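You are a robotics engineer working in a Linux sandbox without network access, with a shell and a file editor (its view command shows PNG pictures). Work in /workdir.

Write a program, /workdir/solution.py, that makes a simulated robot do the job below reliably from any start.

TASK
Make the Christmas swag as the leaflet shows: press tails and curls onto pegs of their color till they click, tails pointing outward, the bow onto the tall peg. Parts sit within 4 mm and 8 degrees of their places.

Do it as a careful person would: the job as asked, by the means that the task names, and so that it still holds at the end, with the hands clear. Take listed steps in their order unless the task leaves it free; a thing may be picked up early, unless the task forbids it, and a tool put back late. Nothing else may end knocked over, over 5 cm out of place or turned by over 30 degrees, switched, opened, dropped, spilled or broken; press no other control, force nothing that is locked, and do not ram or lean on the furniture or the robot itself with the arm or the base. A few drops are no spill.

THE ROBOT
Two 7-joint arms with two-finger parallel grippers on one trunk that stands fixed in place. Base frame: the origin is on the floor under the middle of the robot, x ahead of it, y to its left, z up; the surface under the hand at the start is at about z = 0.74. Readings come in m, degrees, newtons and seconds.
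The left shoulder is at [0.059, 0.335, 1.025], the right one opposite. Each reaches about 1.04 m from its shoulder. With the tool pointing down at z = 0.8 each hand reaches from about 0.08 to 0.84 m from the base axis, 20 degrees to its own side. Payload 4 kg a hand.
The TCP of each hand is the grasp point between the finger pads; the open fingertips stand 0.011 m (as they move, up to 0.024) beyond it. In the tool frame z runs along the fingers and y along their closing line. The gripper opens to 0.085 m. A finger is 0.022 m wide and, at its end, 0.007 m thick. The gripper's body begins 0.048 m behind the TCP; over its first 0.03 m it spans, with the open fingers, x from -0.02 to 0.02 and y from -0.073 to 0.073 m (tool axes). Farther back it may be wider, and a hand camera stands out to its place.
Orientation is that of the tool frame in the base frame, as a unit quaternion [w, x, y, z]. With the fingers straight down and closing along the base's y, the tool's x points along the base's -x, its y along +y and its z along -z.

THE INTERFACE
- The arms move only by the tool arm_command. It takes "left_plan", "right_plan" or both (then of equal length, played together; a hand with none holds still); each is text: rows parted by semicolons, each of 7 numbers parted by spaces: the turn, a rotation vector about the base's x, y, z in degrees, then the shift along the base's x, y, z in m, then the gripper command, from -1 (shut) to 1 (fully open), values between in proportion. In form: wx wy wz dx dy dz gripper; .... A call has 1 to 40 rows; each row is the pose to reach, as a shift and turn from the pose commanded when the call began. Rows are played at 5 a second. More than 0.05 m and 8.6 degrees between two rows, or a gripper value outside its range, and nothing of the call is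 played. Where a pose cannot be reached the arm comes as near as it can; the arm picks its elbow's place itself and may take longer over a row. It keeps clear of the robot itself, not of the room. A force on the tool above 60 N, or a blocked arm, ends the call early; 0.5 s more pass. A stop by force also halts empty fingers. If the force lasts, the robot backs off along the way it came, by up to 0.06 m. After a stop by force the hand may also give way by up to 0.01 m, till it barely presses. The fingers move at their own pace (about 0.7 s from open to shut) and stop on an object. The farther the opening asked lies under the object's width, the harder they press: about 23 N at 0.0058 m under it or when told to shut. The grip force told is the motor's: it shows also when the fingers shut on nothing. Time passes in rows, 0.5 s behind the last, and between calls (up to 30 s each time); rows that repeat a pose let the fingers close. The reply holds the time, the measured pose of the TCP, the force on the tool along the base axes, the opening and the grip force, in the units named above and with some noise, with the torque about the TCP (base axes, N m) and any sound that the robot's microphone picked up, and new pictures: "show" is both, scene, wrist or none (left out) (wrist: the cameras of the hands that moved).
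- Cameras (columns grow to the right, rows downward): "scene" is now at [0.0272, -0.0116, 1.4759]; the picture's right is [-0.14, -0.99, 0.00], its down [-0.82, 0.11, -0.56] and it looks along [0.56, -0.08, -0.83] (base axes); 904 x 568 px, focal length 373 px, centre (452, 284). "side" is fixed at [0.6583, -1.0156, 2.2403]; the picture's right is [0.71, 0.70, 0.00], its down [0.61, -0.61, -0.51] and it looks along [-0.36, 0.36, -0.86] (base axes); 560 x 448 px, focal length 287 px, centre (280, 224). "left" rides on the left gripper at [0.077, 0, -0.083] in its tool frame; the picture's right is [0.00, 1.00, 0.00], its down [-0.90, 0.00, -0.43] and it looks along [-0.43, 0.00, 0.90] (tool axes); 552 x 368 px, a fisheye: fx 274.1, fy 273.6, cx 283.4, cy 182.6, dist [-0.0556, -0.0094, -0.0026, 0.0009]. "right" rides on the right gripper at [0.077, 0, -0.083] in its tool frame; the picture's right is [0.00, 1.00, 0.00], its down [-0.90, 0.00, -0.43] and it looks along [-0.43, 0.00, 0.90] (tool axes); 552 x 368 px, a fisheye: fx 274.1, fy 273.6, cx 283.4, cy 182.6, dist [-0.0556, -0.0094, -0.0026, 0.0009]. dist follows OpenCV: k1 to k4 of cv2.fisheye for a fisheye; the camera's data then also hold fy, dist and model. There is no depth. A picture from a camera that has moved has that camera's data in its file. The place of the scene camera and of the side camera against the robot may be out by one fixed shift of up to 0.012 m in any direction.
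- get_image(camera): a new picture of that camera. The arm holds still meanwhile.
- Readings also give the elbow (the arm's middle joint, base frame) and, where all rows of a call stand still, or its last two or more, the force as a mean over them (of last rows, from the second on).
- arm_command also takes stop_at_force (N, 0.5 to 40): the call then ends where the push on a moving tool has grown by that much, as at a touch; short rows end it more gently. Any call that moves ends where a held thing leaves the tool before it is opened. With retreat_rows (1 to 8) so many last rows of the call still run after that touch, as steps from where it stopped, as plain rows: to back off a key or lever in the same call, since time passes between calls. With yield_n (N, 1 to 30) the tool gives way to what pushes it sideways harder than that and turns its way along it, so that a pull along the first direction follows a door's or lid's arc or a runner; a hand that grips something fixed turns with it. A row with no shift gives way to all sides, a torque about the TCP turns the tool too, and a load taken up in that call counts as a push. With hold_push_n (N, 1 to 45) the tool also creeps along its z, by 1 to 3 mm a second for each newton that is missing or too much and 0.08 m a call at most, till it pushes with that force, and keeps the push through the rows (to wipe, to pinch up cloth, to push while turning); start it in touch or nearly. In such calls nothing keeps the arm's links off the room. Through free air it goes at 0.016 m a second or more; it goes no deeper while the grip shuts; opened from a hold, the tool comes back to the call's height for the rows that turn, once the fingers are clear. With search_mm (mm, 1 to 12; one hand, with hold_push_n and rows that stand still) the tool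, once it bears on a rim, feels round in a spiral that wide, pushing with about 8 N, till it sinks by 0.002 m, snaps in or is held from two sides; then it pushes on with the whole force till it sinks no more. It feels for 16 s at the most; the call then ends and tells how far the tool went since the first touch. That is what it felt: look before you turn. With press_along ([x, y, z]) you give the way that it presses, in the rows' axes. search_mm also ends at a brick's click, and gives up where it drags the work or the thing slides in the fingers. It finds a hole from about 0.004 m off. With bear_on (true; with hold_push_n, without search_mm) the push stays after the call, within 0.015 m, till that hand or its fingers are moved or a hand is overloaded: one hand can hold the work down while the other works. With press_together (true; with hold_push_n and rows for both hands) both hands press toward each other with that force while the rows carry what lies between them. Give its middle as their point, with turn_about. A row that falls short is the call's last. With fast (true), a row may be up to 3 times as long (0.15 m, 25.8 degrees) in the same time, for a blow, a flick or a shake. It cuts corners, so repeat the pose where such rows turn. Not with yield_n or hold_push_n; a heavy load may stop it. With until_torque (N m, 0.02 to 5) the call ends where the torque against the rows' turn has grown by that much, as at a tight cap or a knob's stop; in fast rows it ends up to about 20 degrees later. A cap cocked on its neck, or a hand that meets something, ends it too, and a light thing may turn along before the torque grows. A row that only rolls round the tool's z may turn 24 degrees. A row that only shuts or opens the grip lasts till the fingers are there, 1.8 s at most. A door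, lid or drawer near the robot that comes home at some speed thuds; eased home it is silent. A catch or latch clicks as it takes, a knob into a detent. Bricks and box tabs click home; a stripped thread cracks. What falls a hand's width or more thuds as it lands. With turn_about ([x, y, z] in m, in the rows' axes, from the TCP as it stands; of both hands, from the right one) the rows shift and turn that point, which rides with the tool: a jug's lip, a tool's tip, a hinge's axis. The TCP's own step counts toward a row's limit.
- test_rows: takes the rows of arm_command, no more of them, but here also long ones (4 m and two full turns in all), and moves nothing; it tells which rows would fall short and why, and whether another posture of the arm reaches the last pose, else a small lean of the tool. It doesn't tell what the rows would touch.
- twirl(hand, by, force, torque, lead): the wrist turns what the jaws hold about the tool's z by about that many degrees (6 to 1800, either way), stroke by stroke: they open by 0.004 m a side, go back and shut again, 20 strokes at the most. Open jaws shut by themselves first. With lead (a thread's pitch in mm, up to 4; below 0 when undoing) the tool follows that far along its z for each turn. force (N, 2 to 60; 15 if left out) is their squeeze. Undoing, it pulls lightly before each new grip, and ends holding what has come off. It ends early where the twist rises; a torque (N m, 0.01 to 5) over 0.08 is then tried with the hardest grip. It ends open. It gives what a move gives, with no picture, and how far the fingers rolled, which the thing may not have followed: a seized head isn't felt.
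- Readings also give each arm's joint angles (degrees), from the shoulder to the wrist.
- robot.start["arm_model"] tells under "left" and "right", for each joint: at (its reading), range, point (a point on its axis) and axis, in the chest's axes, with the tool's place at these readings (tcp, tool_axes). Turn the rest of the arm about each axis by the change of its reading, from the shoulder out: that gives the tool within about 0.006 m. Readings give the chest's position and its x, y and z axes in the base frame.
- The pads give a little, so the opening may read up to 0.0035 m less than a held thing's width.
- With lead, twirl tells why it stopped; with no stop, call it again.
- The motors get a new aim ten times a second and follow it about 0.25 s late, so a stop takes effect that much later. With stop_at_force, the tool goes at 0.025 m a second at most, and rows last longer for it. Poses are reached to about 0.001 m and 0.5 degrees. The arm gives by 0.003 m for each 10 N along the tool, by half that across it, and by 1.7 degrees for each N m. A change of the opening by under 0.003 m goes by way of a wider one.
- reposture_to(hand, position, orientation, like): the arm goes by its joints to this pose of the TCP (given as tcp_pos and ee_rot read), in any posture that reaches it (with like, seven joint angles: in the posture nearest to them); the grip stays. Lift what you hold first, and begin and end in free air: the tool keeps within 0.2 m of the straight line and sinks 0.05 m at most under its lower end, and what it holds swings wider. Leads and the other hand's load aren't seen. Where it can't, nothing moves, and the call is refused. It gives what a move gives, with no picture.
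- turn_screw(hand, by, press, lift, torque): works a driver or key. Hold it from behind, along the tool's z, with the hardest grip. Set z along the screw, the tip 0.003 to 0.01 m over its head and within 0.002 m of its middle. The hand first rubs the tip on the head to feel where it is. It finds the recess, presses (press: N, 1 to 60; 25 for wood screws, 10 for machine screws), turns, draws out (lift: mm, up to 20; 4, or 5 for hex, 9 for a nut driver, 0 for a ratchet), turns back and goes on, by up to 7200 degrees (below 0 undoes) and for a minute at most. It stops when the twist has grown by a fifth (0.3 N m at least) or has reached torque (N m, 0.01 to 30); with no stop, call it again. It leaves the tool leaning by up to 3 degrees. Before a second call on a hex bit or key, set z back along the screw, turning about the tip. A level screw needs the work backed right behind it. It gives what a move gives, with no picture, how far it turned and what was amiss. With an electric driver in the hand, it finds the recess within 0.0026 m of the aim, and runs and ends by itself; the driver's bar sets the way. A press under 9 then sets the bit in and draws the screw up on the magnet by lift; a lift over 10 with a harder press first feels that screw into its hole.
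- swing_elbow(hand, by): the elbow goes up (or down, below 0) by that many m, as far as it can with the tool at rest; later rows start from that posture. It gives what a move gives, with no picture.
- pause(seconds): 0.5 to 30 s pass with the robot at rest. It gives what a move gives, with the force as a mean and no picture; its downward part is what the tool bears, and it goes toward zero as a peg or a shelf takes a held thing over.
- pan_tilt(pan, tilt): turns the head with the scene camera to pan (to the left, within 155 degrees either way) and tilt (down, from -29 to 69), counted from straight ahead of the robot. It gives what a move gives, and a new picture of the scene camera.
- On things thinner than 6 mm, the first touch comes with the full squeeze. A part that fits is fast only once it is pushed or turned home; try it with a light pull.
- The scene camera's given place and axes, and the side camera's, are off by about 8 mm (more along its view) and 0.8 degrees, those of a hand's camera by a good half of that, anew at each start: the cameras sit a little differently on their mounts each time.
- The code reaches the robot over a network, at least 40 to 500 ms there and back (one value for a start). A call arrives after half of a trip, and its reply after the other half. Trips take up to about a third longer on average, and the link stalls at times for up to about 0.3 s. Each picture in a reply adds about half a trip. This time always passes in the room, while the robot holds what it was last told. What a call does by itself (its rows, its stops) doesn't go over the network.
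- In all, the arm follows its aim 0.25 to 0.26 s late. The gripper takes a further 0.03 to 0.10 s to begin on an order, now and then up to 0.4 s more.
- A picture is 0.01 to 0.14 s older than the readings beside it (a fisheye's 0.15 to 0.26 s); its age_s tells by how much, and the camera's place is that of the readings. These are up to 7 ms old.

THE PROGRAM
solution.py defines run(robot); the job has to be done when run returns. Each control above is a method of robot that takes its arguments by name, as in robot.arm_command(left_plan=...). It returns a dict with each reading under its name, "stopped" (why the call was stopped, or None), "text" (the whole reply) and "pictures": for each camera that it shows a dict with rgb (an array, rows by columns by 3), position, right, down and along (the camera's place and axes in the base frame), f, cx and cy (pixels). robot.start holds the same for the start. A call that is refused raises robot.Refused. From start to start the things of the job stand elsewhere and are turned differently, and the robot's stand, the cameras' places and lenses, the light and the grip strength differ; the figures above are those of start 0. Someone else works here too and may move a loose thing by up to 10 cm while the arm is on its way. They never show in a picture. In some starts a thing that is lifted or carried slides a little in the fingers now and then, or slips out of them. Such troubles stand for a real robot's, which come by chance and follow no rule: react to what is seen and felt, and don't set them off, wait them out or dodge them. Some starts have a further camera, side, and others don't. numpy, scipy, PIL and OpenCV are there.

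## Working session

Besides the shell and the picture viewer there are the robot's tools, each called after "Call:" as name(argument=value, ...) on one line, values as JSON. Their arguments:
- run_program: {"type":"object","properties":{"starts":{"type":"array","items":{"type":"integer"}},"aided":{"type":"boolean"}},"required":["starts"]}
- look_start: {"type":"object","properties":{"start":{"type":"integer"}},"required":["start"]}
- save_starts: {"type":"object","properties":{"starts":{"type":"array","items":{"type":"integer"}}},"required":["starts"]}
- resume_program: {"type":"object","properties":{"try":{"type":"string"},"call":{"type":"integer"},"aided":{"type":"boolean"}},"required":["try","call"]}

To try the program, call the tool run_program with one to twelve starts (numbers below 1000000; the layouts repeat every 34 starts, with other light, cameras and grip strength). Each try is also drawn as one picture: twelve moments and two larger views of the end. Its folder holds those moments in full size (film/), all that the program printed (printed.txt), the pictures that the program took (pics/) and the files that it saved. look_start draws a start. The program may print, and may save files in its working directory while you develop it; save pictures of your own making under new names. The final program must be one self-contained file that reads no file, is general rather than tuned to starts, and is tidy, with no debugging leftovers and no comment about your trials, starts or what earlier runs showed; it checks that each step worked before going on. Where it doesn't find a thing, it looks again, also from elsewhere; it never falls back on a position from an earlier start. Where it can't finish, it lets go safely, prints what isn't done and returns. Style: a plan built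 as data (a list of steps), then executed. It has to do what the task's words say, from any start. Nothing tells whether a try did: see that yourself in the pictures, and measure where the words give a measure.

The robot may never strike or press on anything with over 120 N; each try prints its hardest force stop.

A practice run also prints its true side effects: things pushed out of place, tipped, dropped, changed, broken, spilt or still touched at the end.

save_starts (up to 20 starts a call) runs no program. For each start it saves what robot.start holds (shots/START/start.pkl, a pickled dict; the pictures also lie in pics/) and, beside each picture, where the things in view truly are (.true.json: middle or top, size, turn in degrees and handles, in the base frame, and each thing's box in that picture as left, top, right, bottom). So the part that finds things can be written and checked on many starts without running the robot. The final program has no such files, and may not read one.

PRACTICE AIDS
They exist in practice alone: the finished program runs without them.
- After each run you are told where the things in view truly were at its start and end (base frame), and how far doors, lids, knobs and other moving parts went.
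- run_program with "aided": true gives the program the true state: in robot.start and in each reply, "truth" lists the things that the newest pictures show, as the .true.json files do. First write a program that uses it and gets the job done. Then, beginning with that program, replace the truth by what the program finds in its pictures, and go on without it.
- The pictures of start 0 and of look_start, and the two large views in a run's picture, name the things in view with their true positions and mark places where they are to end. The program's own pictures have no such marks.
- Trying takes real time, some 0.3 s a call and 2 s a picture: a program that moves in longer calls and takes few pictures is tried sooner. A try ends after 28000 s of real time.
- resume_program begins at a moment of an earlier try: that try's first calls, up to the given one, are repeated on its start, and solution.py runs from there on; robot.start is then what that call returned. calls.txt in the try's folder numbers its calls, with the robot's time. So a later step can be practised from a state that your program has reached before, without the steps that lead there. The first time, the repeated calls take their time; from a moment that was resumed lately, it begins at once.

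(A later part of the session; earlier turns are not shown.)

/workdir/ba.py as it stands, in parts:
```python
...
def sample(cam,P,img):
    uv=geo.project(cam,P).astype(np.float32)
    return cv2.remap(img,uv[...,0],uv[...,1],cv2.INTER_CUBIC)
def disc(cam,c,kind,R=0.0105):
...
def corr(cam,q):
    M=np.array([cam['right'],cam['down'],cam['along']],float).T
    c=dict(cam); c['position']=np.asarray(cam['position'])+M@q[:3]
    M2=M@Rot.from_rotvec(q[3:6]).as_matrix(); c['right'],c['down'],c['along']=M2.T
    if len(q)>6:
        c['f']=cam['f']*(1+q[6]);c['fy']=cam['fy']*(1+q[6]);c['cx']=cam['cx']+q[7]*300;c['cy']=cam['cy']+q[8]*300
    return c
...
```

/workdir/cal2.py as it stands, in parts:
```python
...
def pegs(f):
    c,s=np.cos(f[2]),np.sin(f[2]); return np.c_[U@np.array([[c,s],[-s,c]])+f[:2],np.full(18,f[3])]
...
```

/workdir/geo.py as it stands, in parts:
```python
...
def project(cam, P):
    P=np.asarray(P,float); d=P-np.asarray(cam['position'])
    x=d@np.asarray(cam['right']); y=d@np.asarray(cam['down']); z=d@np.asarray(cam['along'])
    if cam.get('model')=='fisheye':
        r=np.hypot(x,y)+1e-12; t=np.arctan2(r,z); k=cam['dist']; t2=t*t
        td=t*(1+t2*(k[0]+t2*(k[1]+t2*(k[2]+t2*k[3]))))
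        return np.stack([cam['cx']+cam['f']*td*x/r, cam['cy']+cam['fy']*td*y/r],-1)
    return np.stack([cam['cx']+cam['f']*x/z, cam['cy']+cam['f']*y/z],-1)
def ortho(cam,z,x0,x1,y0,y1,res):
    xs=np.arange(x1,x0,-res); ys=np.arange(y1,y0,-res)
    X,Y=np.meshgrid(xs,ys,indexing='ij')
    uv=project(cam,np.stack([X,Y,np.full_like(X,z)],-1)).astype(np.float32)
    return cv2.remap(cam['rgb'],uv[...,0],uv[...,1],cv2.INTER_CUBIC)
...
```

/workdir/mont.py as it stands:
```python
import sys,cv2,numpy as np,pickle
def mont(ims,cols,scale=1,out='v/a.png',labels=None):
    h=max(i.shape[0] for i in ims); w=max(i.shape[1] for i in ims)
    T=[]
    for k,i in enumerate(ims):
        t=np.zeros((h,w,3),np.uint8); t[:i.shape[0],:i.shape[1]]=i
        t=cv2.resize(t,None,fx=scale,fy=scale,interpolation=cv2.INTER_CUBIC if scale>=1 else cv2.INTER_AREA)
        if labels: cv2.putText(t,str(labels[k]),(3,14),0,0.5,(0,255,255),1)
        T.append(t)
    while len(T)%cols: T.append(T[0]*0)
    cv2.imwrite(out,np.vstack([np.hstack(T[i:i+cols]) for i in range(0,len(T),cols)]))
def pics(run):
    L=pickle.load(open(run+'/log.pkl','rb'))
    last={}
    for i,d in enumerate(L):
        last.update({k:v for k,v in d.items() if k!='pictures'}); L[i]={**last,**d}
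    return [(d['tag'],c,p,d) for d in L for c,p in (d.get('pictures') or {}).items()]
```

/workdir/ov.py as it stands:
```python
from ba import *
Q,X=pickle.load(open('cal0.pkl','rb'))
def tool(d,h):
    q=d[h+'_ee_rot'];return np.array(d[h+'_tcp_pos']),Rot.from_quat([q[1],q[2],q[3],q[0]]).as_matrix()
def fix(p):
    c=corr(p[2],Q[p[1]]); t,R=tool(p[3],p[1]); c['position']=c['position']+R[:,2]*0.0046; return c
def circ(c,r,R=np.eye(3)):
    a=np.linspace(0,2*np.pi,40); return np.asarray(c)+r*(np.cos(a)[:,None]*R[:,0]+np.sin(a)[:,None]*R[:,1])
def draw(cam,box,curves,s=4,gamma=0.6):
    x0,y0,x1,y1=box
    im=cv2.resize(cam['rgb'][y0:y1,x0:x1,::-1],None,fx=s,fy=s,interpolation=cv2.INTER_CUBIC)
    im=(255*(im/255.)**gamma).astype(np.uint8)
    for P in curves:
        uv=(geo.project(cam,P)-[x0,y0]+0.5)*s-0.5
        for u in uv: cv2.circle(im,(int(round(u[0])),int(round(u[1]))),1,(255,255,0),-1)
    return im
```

View /workdir/v/a.png

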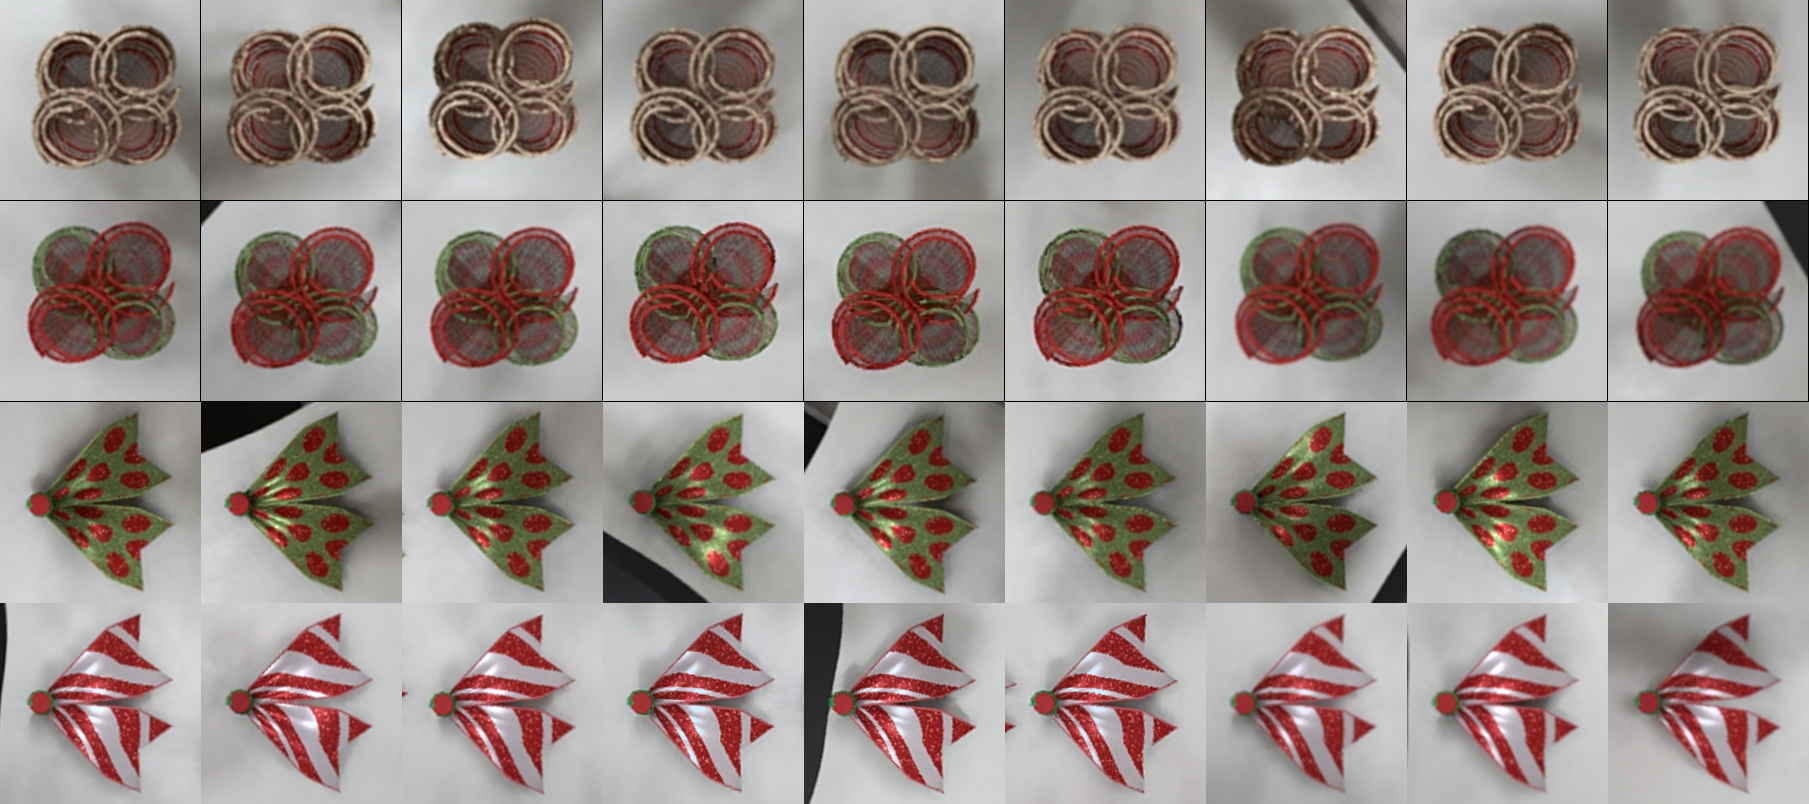

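```bash
cd /workdir && cat > mkmaps.py <<'E'
from cal2 import *
from scipy.ndimage import gaussian_filter, binary_fill_holes, label, binary_opening, binary_closing
def rz(d): return Rot.from_euler('z',d,degrees=True).as_matrix()
def balanced(rgb):
    f=rgb.astype(np.float32); L=f.sum(2); s=(f.max(2)-f.min(2))/(f.max(2)+1)
    m=(s<0.3)&(L>np.percentile(L,70)); return f/np.median(f[m],0)
C=pickle.load(open('cal8.pkl','rb'));Q=pickle.load(open('cal10.pkl','rb'))
C[1,'left'],C[1,'right']=Q['left'],Q['right']
res=0.0005
out={}
def chroma(I): return I/(I.sum(-1,keepdims=True)+0.1)
for k in('dotted','striped'):
    X,Y=np.meshgrid(np.arange(-0.02,0.11,res)+res/2,np.arange(-0.075,0.075,res)+res/2,indexing='ij')
    Z=np.interp(np.hypot(X,Y),[0,.008,.012,.035,.05,.065,.08,.1],[.033,.033,.028,.031,.029,.023,.014,.003])
    S=[]
    for s in(1,5,13):
        P=pics(f'runs/008_start{s}');T=P[0][3]['truth']
        for p,t in zip([p for p in P if p[0]==k],[t for t in T if k in t['name']]):
            v=corr(p[2],C[s,p[1]][:6]);R=rz(t['yaw']);c=np.array(t['centre'])-R[:,0]*0.0425
            S.append(sample(v,np.stack([X,Y,Z],-1)@R.T+np.r_[c[:2],0.74],balanced(v['rgb'])))
    ref=np.mean([chroma(s)[...,0]-chroma(s)[...,2] for s in S],0).astype(np.float32);A=[]
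    for s in S:
        W=np.eye(2,3,dtype=np.float32);cv2.findTransformECC(ref,(chroma(s)[...,0]-chroma(s)[...,2]).astype(np.float32),W,cv2.MOTION_EUCLIDEAN)
        A.append(cv2.warpAffine(s,W,s.shape[1::-1],flags=cv2.WARP_INVERSE_MAP|cv2.INTER_LINEAR,borderMode=cv2.BORDER_REPLICATE))
    out[k]=(X,Y,np.median(A,0))
P=pics('runs/010_start1');V=[corr(p[2],Q['right'][:6]) for p in P if p[0]=='bow']
X,Y=np.meshgrid(np.arange(-0.084,0.084,res)+res/2,np.arange(-0.084,0.084,res)+res/2,indexing='ij')
a,b=np.maximum(abs(X),abs(Y)),np.minimum(abs(X),abs(Y));r=np.hypot(X,Y)
up=b<np.interp(a,[0,.012,.04,.049,.054],[.012,.009,.022,.020,0])
top=(abs(X)<0.011)&(abs(Y)<0.015)
Z=np.where(top,0.087,np.where(up,np.interp(r,[.015,.04,.055],[.06,.073,.066]),np.interp(r,[0,.055,.07,.08],[.03,.042,.039,.03])))
v=V[3];print(v['position'])
out['bow']=(X,Y,sample(v,np.stack([X,Y,Z],-1)@rz(-57.5).T+[0.7228,-0.3725,0.74],balanced(v['rgb'])),up|top)
pickle.dump(out,open('maps.pkl','wb'))
ims=[np.clip(o[2][...,::-1]*200,0,255).astype(np.uint8) for o in out.values()]
e=cv2.morphologyEx((up^top).astype(np.uint8),cv2.MORPH_GRADIENT,np.ones((2,2)))>0
i=ims[-1].copy();i[e]=(255,255,0);ims.append(i)
S=pics('runs/008_start1')[0][2]
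ims.append(S['rgb'][50:230,310:550,::-1])
mont(ims,5,1.15)
E
python mkmaps.py
```

```text
[ 0.72275345 -0.36986659  1.00179133]
```

View /workdir/v/a.png

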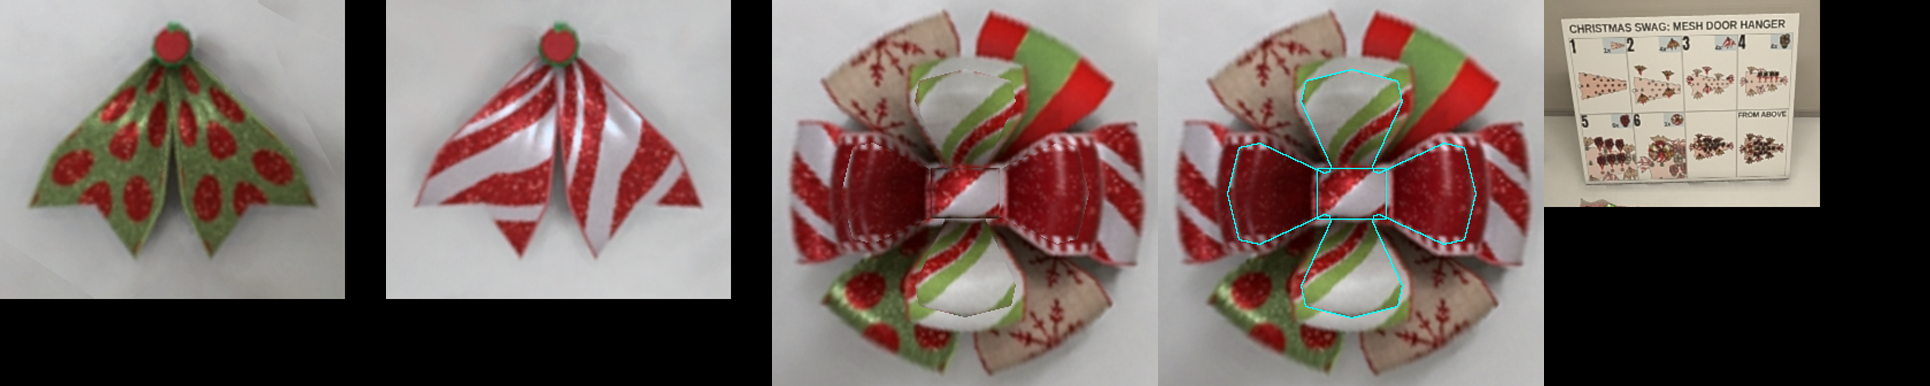

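```bash
cd /workdir && cat > t2.py <<'E'
from cal2 import *
Q=pickle.load(open('cal10.pkl','rb'))
P=pics('runs/010_start1')+pics('runs/008_start1')
S=P[0][2]
# calibrate scene camera on discs
X=pegs(Q['right'][6:])
q=np.zeros(6)
for it in range(4):
    c=corr(S,q);O=[geo.project(c,disc(c,disc(c,X[i],kinds[i])[0],kinds[i])[0]) for i in range(18)]
    s=least_squares(lambda q:np.r_[(geo.project(corr(S,q),X)-O).ravel(),q[:3]/0.03,q[3:]/0.05],q,loss='soft_l1',f_scale=0.3);q=s.x
print(q,np.sqrt(np.mean(s.fun**2)))
c=corr(S,q)
uv=np.array([(325.5,65.5),(526,62),(521,205),(343,210)])
im=geo.ortho(c,0.74,0.1,1.0,-0.8,0.8,0.002)[...,::-1]
ims=[im]
for i in (15,16,38,42):
    p=P[i];print(i,p[0],np.round(p[2]['position'],2))
best=[]
for p in P[1:]:
    if p[1]=='scene':continue
    v=corr(p[2],Q[p[1]][:6]);best.append(v)
xs=np.arange(1.0,0.1,-0.002);ys=np.arange(0.8,-0.8,-0.002);XX,YY=np.meshgrid(xs,ys,indexing='ij');W=np.stack([XX,YY,XX*0+0.74],-1)
sc=XX*0-9;M=np.zeros(XX.shape+(3,),np.uint8)
for v in best:
    uv=geo.project(v,W);d=W-v['position'];d/=np.linalg.norm(d,axis=-1,keepdims=True)
    ok=(uv[...,1]>2)&(uv[...,1]<225)&(np.hypot(uv[...,0]-283,uv[...,1]-183)<250)
    s=np.where(ok,-d[...,2],-9);m=s>sc;M[m]=sample(v,W,v['rgb'])[m][:,::-1];sc[m]=s[m]
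for I in(im,M):
    I=np.ascontiguousarray(I)
ims=[im.copy(),M]
for I in ims:
    for y in(0.7,-0.68): cv2.line(I,(int((0.8-y)/0.002),0),(int((0.8-y)/0.002),450),(255,255,0),1)
    for x in(0.18,0.88): cv2.line(I,(0,int((1-x)/0.002)),(800,int((1-x)/0.002)),(255,255,0),1)
mont(ims,2,1.2)
cv2.imwrite('v/b.png',cv2.resize(S['rgb'][50:230,310:550,::-1],None,fx=4,fy=4,interpolation=cv2.INTER_CUBIC))
pickle.dump(c,open('scene1.pkl','wb'))
E
python t2.py
```

```text
[ 0.01150453  0.00170711 -0.01384495  0.00675559 -0.00763378  0.0042122 ] 0.9318939936724014
15 jute [0.49 0.36 1.  ]
16 jute [0.58 0.38 1.  ]
38 red [ 0.47 -0.3   1.  ]
42 bow [ 0.72 -0.37  1.  ]
```

View /workdir/v/a.png

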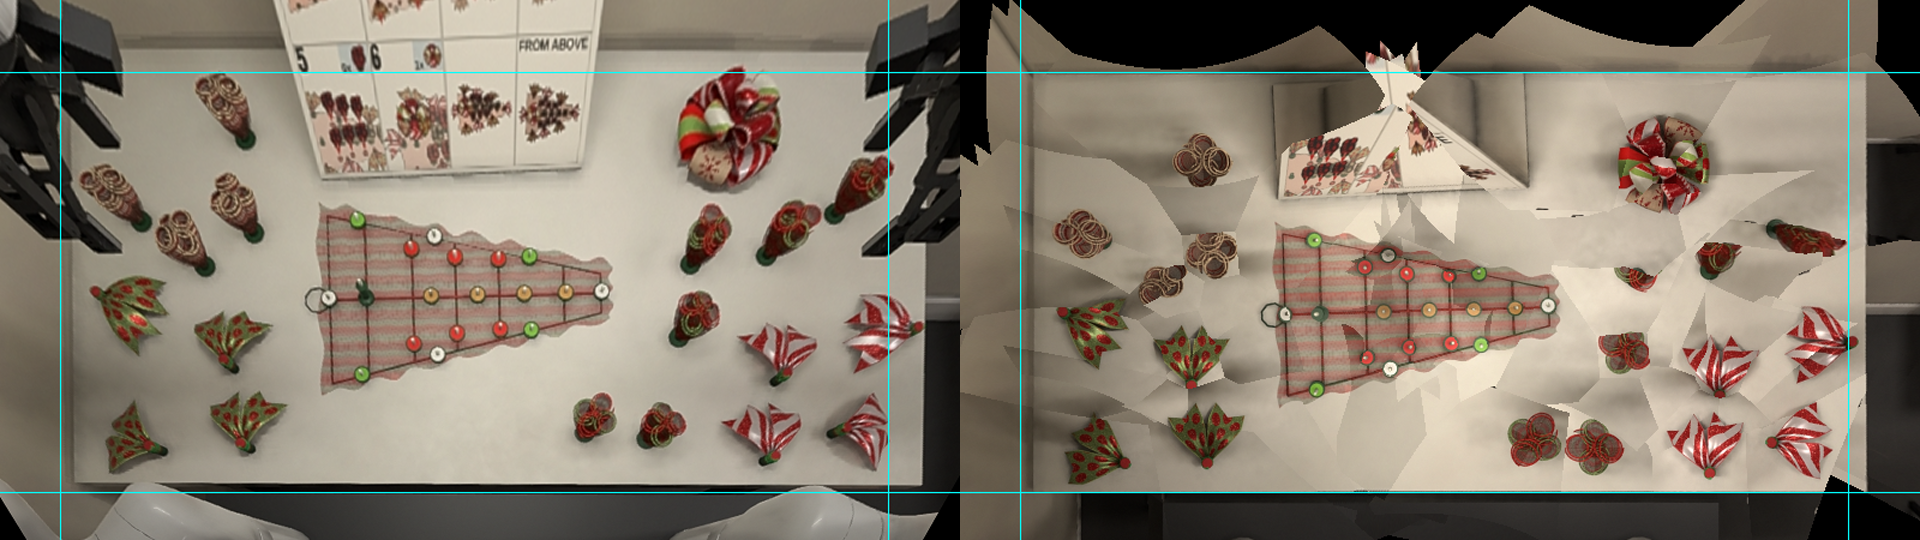

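View /workdir/v/b.png

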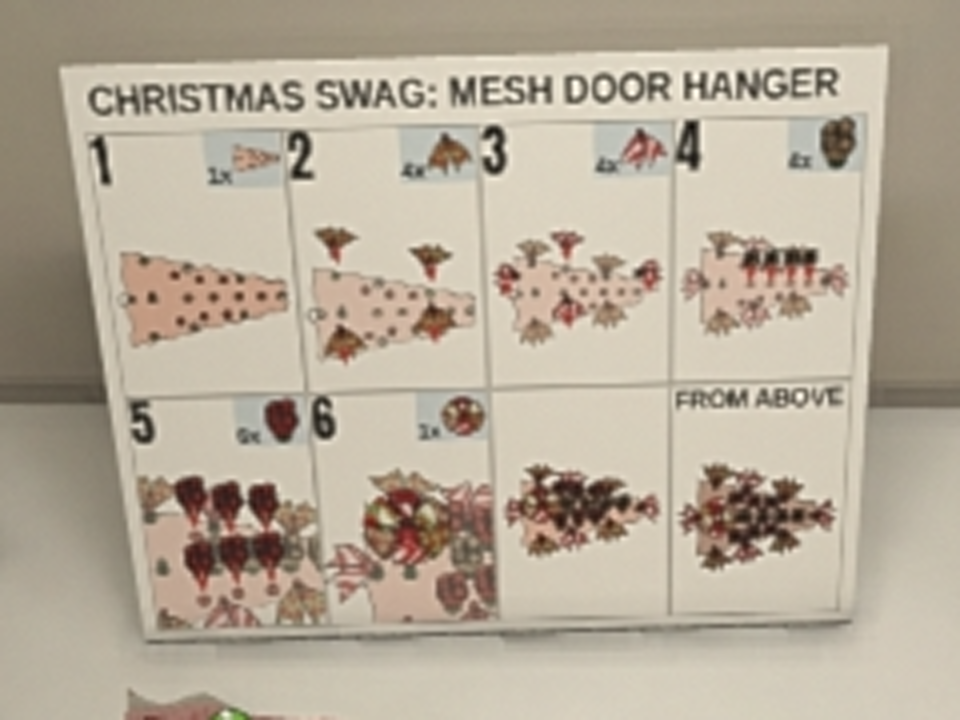

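```bash
cd /workdir
mkdir -p src && cat > mkascii.py <<'E'
import pickle,numpy as np,cv2
from mont import *
from scipy.ndimage import binary_fill_holes,label,distance_transform_edt as edt,binary_opening
M=pickle.load(open('maps.pkl','rb'))
def poly(X,Y,pts):
    m=np.zeros(X.shape,np.uint8);p=np.array([((y/1000-Y[0,0])/0.0005,(x/1000-X[0,0])/0.0005) for x,y in pts])
    cv2.fillPoly(m,[np.round(p*16).astype(np.int32)],1,shift=4);return m>0
def vote(L,n,letters):
    h,w=L.shape[0]//n,L.shape[1]//n;B=L[:h*n,:w*n].reshape(h,n,w,n)
    cnt=np.stack([(B==c).sum((1,3)) for c in letters],-1);o=np.array(list(letters))[cnt.argmax(-1)]
    o[cnt.sum(-1)<n*n/2]='.';return o
def crop(A):
    r=np.where((A!='.').any(1))[0];c=np.where((A!='.').any(0))[0];return A[r[0]:r[-1]+1,c[0]:c[-1]+1],r[0],c[0]
half=[(5,0),(5,5),(52,53),(70,62.5),(71.5,35),(93.5,17.5),(55,2.8),(25,0.8)]
txt={}
for k in('dotted','striped'):
    X,Y,I=M[k];s=I.sum(2)+0.1;a=(I[...,0]-I[...,1])/s
    m=poly(X,Y,half)|poly(X,Y,[(x,-y) for x,y in half])
    if k=='dotted': m=binary_fill_holes((I.max(2)-I.min(2))/I.max(2)>0.25);mask=m|m[:,::-1]&0;mask=mask>0
    m=mask|(a>0.12);m&=np.hypot(X,Y)>0.006;m&=X>0.002
    L=np.where(m,np.where(a>(0.1 if k=='dotted' else 0.13),'r','g' if k=='dotted' else 'w'),'.')
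    for c in 'rgw':
        if (L==c).any(): print(k,c,np.median(I[L==c],0).round(2))
    print('cap',np.median(I[np.hypot(X,Y)<0.005],0).round(2))
    cap=(a>0.2)&(np.hypot(X,Y)<0.0085);print('cap at',X[cap].mean(),Y[cap].mean())
    A=vote(L[40:,20:-20],5,'rgw');A=A[:38]
    txt[k]='\n'.join(''.join(r) for r in A)
X,Y,I,up=M['bow'];I=np.roll(I,-1,1)
PAL={'r':(0.68,0.13,0.13),'d':(0.40,0.06,0.09),'w':(0.85,0.8,0.8),'g':(0.36,0.47,0.2),'l':(0.5,0.64,0.33),'t':(0.68,0.57,0.47)}
def ft(c):
    c=np.asarray(c);s=c.mean(-1)+0.12;return np.stack([0.3*np.log(s),(c[...,0]-c[...,1])/s*.7,(c[...,1]-c[...,2])/s*.7],-1)
L=np.array(list(PAL))[((ft(I)[:,:,None]-ft(list(PAL.values())))**2).sum(-1).argmin(-1)]
r=np.hypot(X,Y);ang=np.degrees(np.arctan2(Y,X));d=np.radians(ang%60-30);al,ac=r*np.cos(d),abs(r*np.sin(d))
low=(ac<np.minimum(0.031,0.003+al*0.41))&(al<0.0775-5*ac**2)
for c in PAL: print(c,np.median(I[(L==c)&(low|up)],0).round(2))
# lower cells hidden behind the upper tier take the colour found farther out
a2,b2=np.maximum(abs(X),abs(Y))*0.85,np.minimum(abs(X),abs(Y))*0.85
hid=b2<np.interp(a2,[0,.012,.04,.05,.0555],[.013,.011,.0235,.0215,0])
good=low&~hid;_,(i,j)=edt(~good,return_indices=True)
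L=np.where(up,np.char.upper(L),np.where(low,L[i,j],'.'))
A=vote(L[12:-12,12:-12],6,'rdwgltRDWGLT');txt['bow']='\n'.join(''.join(r) for r in A)
S=pics('runs/010_start1')[0][2]['rgb'].astype(np.float32)
src=np.float32([(60,66),(887,44),(857,622),(141,641)])/4-0.375+np.float32([310,50])
H=cv2.getPerspectiveTransform(src,np.float32([(0,0),(420,0),(420,300),(0,300)])-0.5)
I=cv2.resize(cv2.warpPerspective(S,H,(420,300)),(42,30),interpolation=cv2.INTER_AREA);I/=np.percentile(I.reshape(-1,3),80,axis=0)
PAL={'p':(1,1,1),'a':(0.8,0.8,0.8),'k':(0.42,0.4,0.4),'f':(0.8,0.62,0.58),'m':(0.4,0.24,0.22)}
L=np.array(list(PAL))[((I[:,:,None]-np.array(list(PAL.values())))**2).sum(-1).argmin(-1)]
txt['leaflet']='\n'.join(''.join(r) for r in L).replace('p','_')
with open('src/p0_maps.py','w') as f:
    for k,t in txt.items(): f.write('%s_MAP = """\n%s\n"""\n\n'%(k.upper(),t))
E
python mkascii.py; python - <<'E'
exec(open('/workdir/src/p0_maps.py').read())
a,b,c,d=[m.split() for m in(DOTTED_MAP,STRIPED_MAP,BOW_MAP,LEAFLET_MAP)]
for i in range(0,52,2): print((a[i] if i<len(a) else ' '*52),(b[i] if i<len(b) else ' '*52),c[i])
print([(len(m),len(m[0])) for m in(a,b,c,d)])
E
```

```text
dotted r [0.53 0.18 0.13]
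dotted g [0.44 0.47 0.29]
cap [0.76 0.21 0.23]
cap at 3.1746031746049044e-05 -0.0001285714285713593
striped r [0.72 0.23 0.23]
striped w [0.88 0.82 0.85]
cap [0.79 0.24 0.26]
cap at -9.141494435594837e-06 -2.02702702702009e-05
r [0.61 0.11 0.11]
d [0.49 0.13 0.13]
w [0.83 0.79 0.79]
g [0.27 0.28 0.14]
l [0.55 0.65 0.35]
t [0.64 0.47 0.41]
.................................................... .................................................... ....................wwt......rrr....................
......................ggrrrggg...................... ......................wwwrrwwr...................... ...............ttttttttt....rrrrrrrll...............
....................gggrrggrrrgg.................... ....................wwrrwwwrrwrr.................... ............tdtttttttttt....rrrrrrllllll............
..................ggggrrggggrrrggg.................. ..................wrrrrwrrwrrwrrrr.................. .........wtttttttttttttt....rrrrrlllllllllt.........
................rrrrggggggggggggrrrr................ ...............rrrrrwwrrrrwrrwrrrrww................ .......tttttttttttttttttWWWWrrrrtttllllllrrrr.......
.............grrrrrggggrrggrrggggrrrrrg............. .............rrrrwwrrrrrrwwrrwrrrrwwwww............. .....ttttttttttttttLLWWWWWWWWWWLLttlllltrrrrrrr.....
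...........ggrrrrgggggrrrggrrrgggggrrrrgg........... ...........rrwwwrrrrrrrwwwrrrwrrrrwwwwwww........... .......ttttttttttttLWWWWWWWWWLLLLrtlllrrrrrrr.......
.........ggggggggrrrggrrrggrrrrgrrrrggggggg......... .........wwwrrrrrrrrwwwwwwrrrwrrrrwwwwwwrrr......... ..........tttttttttWWWWWWWLLLLTRRttltrrrrr..........
.......ggggggggrrrrrggrrrgggrrggrrrrrgggggggg....... .......rrrrrrrrrwwwwwwwwwrrrwwrrrwwwwwwwrrrrr....... ..www.......tdttttttWWWWLLLTRRRttttrrrrr.......rrt..
.....gggrrrrgggrrrrrggggggggggggrrrrrgggrrrrggg..... .....rrrrrrrrwwwwwwwwwwwwrrrwwrrrwwwwwwrrrrrrrr..... .wwwwwwrrr.....ttttttWWGLTRDTGtttrrrt.....dddrrrrrd.
....ggrrrrrrggggggggggggggggggggggggggggrrrrrrrg.... ....rrrrwwwwwwwwwwwwwwwrrwwwwrrrrwwwwwrrrrrrrwww.... .twwwwwwwwRRDDDDDttttttGDDTGTTtddttDRRDTRRDwwwwwrrd.
...ggrrrrrrggggggggrggggggggggggrggggggggrrrrrrgg... ...rrwwwwwwwwwrrrrrrrrrrrwwwwrrrwwwwwrrrrrrrwwwrr... trrwwwwwwDRDDDDDDDDDDTTTDDRDTTtTDRRRDRRTRRRtttrwwwtt
...ggggggggrrrrgggrrrrggg..gggrrrrgggrrrrggggggggg.. ...wwwwwwwwrrrrrrrrrrrrrr..rrrrrwwwwrrrrrrwwwwrrrr.. tdrrrdttTDDDDDDDDDDDDDRRRRRWWWWWRRRRRRRTDRRDddrrrtww
..ggggggggrrrrrrgrrrrrrgg..ggrrrrrrgrrrrrrrggggggg.. ..wwwwwrrrrrrrrrrrrrrrrrw..rrrrwwwwwrrrrwwwwrrrrrr.. wtdrrrrrDDDDDDDDDDDDDDRDWWWWWWWWRRRRRRRDRRRTdrrrrrrt
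.............rrgggrrrrgg....ggrrrrgggrr............. .............wwwwwwwwwww....rrrwwwwwrrr............. wwwwrrrddDDDDDDDDDDDDDTWWWWWWTRDRRRRRRDRRRDwwwwwrrdt
...............ggggrrgg......ggrrgggg............... ...............rrrrrwrw......rrwwwwrr............... wdrwwwwwwDDDDDDDDDDttwwTTTTDTddttDRRRRDRRRDwwwwwwwdt
................gggggg........gggggg................ ................rrrrrr........wwwwwr................ .drrdtttddTTTDT.ttddttTGGTDTGTtttttw.DDWRDddwwwwwww.
..................ggg..........ggg.................. ..................rrr..........www.................. .wdrdddd.....ttgtddttLTRRTLLLWWtttttttt.....drwwwww.
.................................................... .................................................... ...........ggggggtttRRRTLLLWWWWWttttttttt...........
                                                                                                          ........ttddddtgtdrDWLLLWWWWWWWWWwtttttttttt........
                                                                                                          ......twtrrrddtltddLLLWWWWWWWWWWLttttttttttttt......
                                                                                                          ......tltttrtlllltttWWWWWWWWWWLLtttttttttttttt......
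                                                                                                          ........tllltttllttddddt....tttttttttttttttt........
                                                                                                          ..........ttrrrrtltdddtd....tttttttttttttt..........
                                                                                                          .............ttdtllttttl....ttttttttttt.............
                                                                                                          .................tttlllt....ttttttt.................
[(38, 52), (38, 52), (52, 52), (30, 42)]
```

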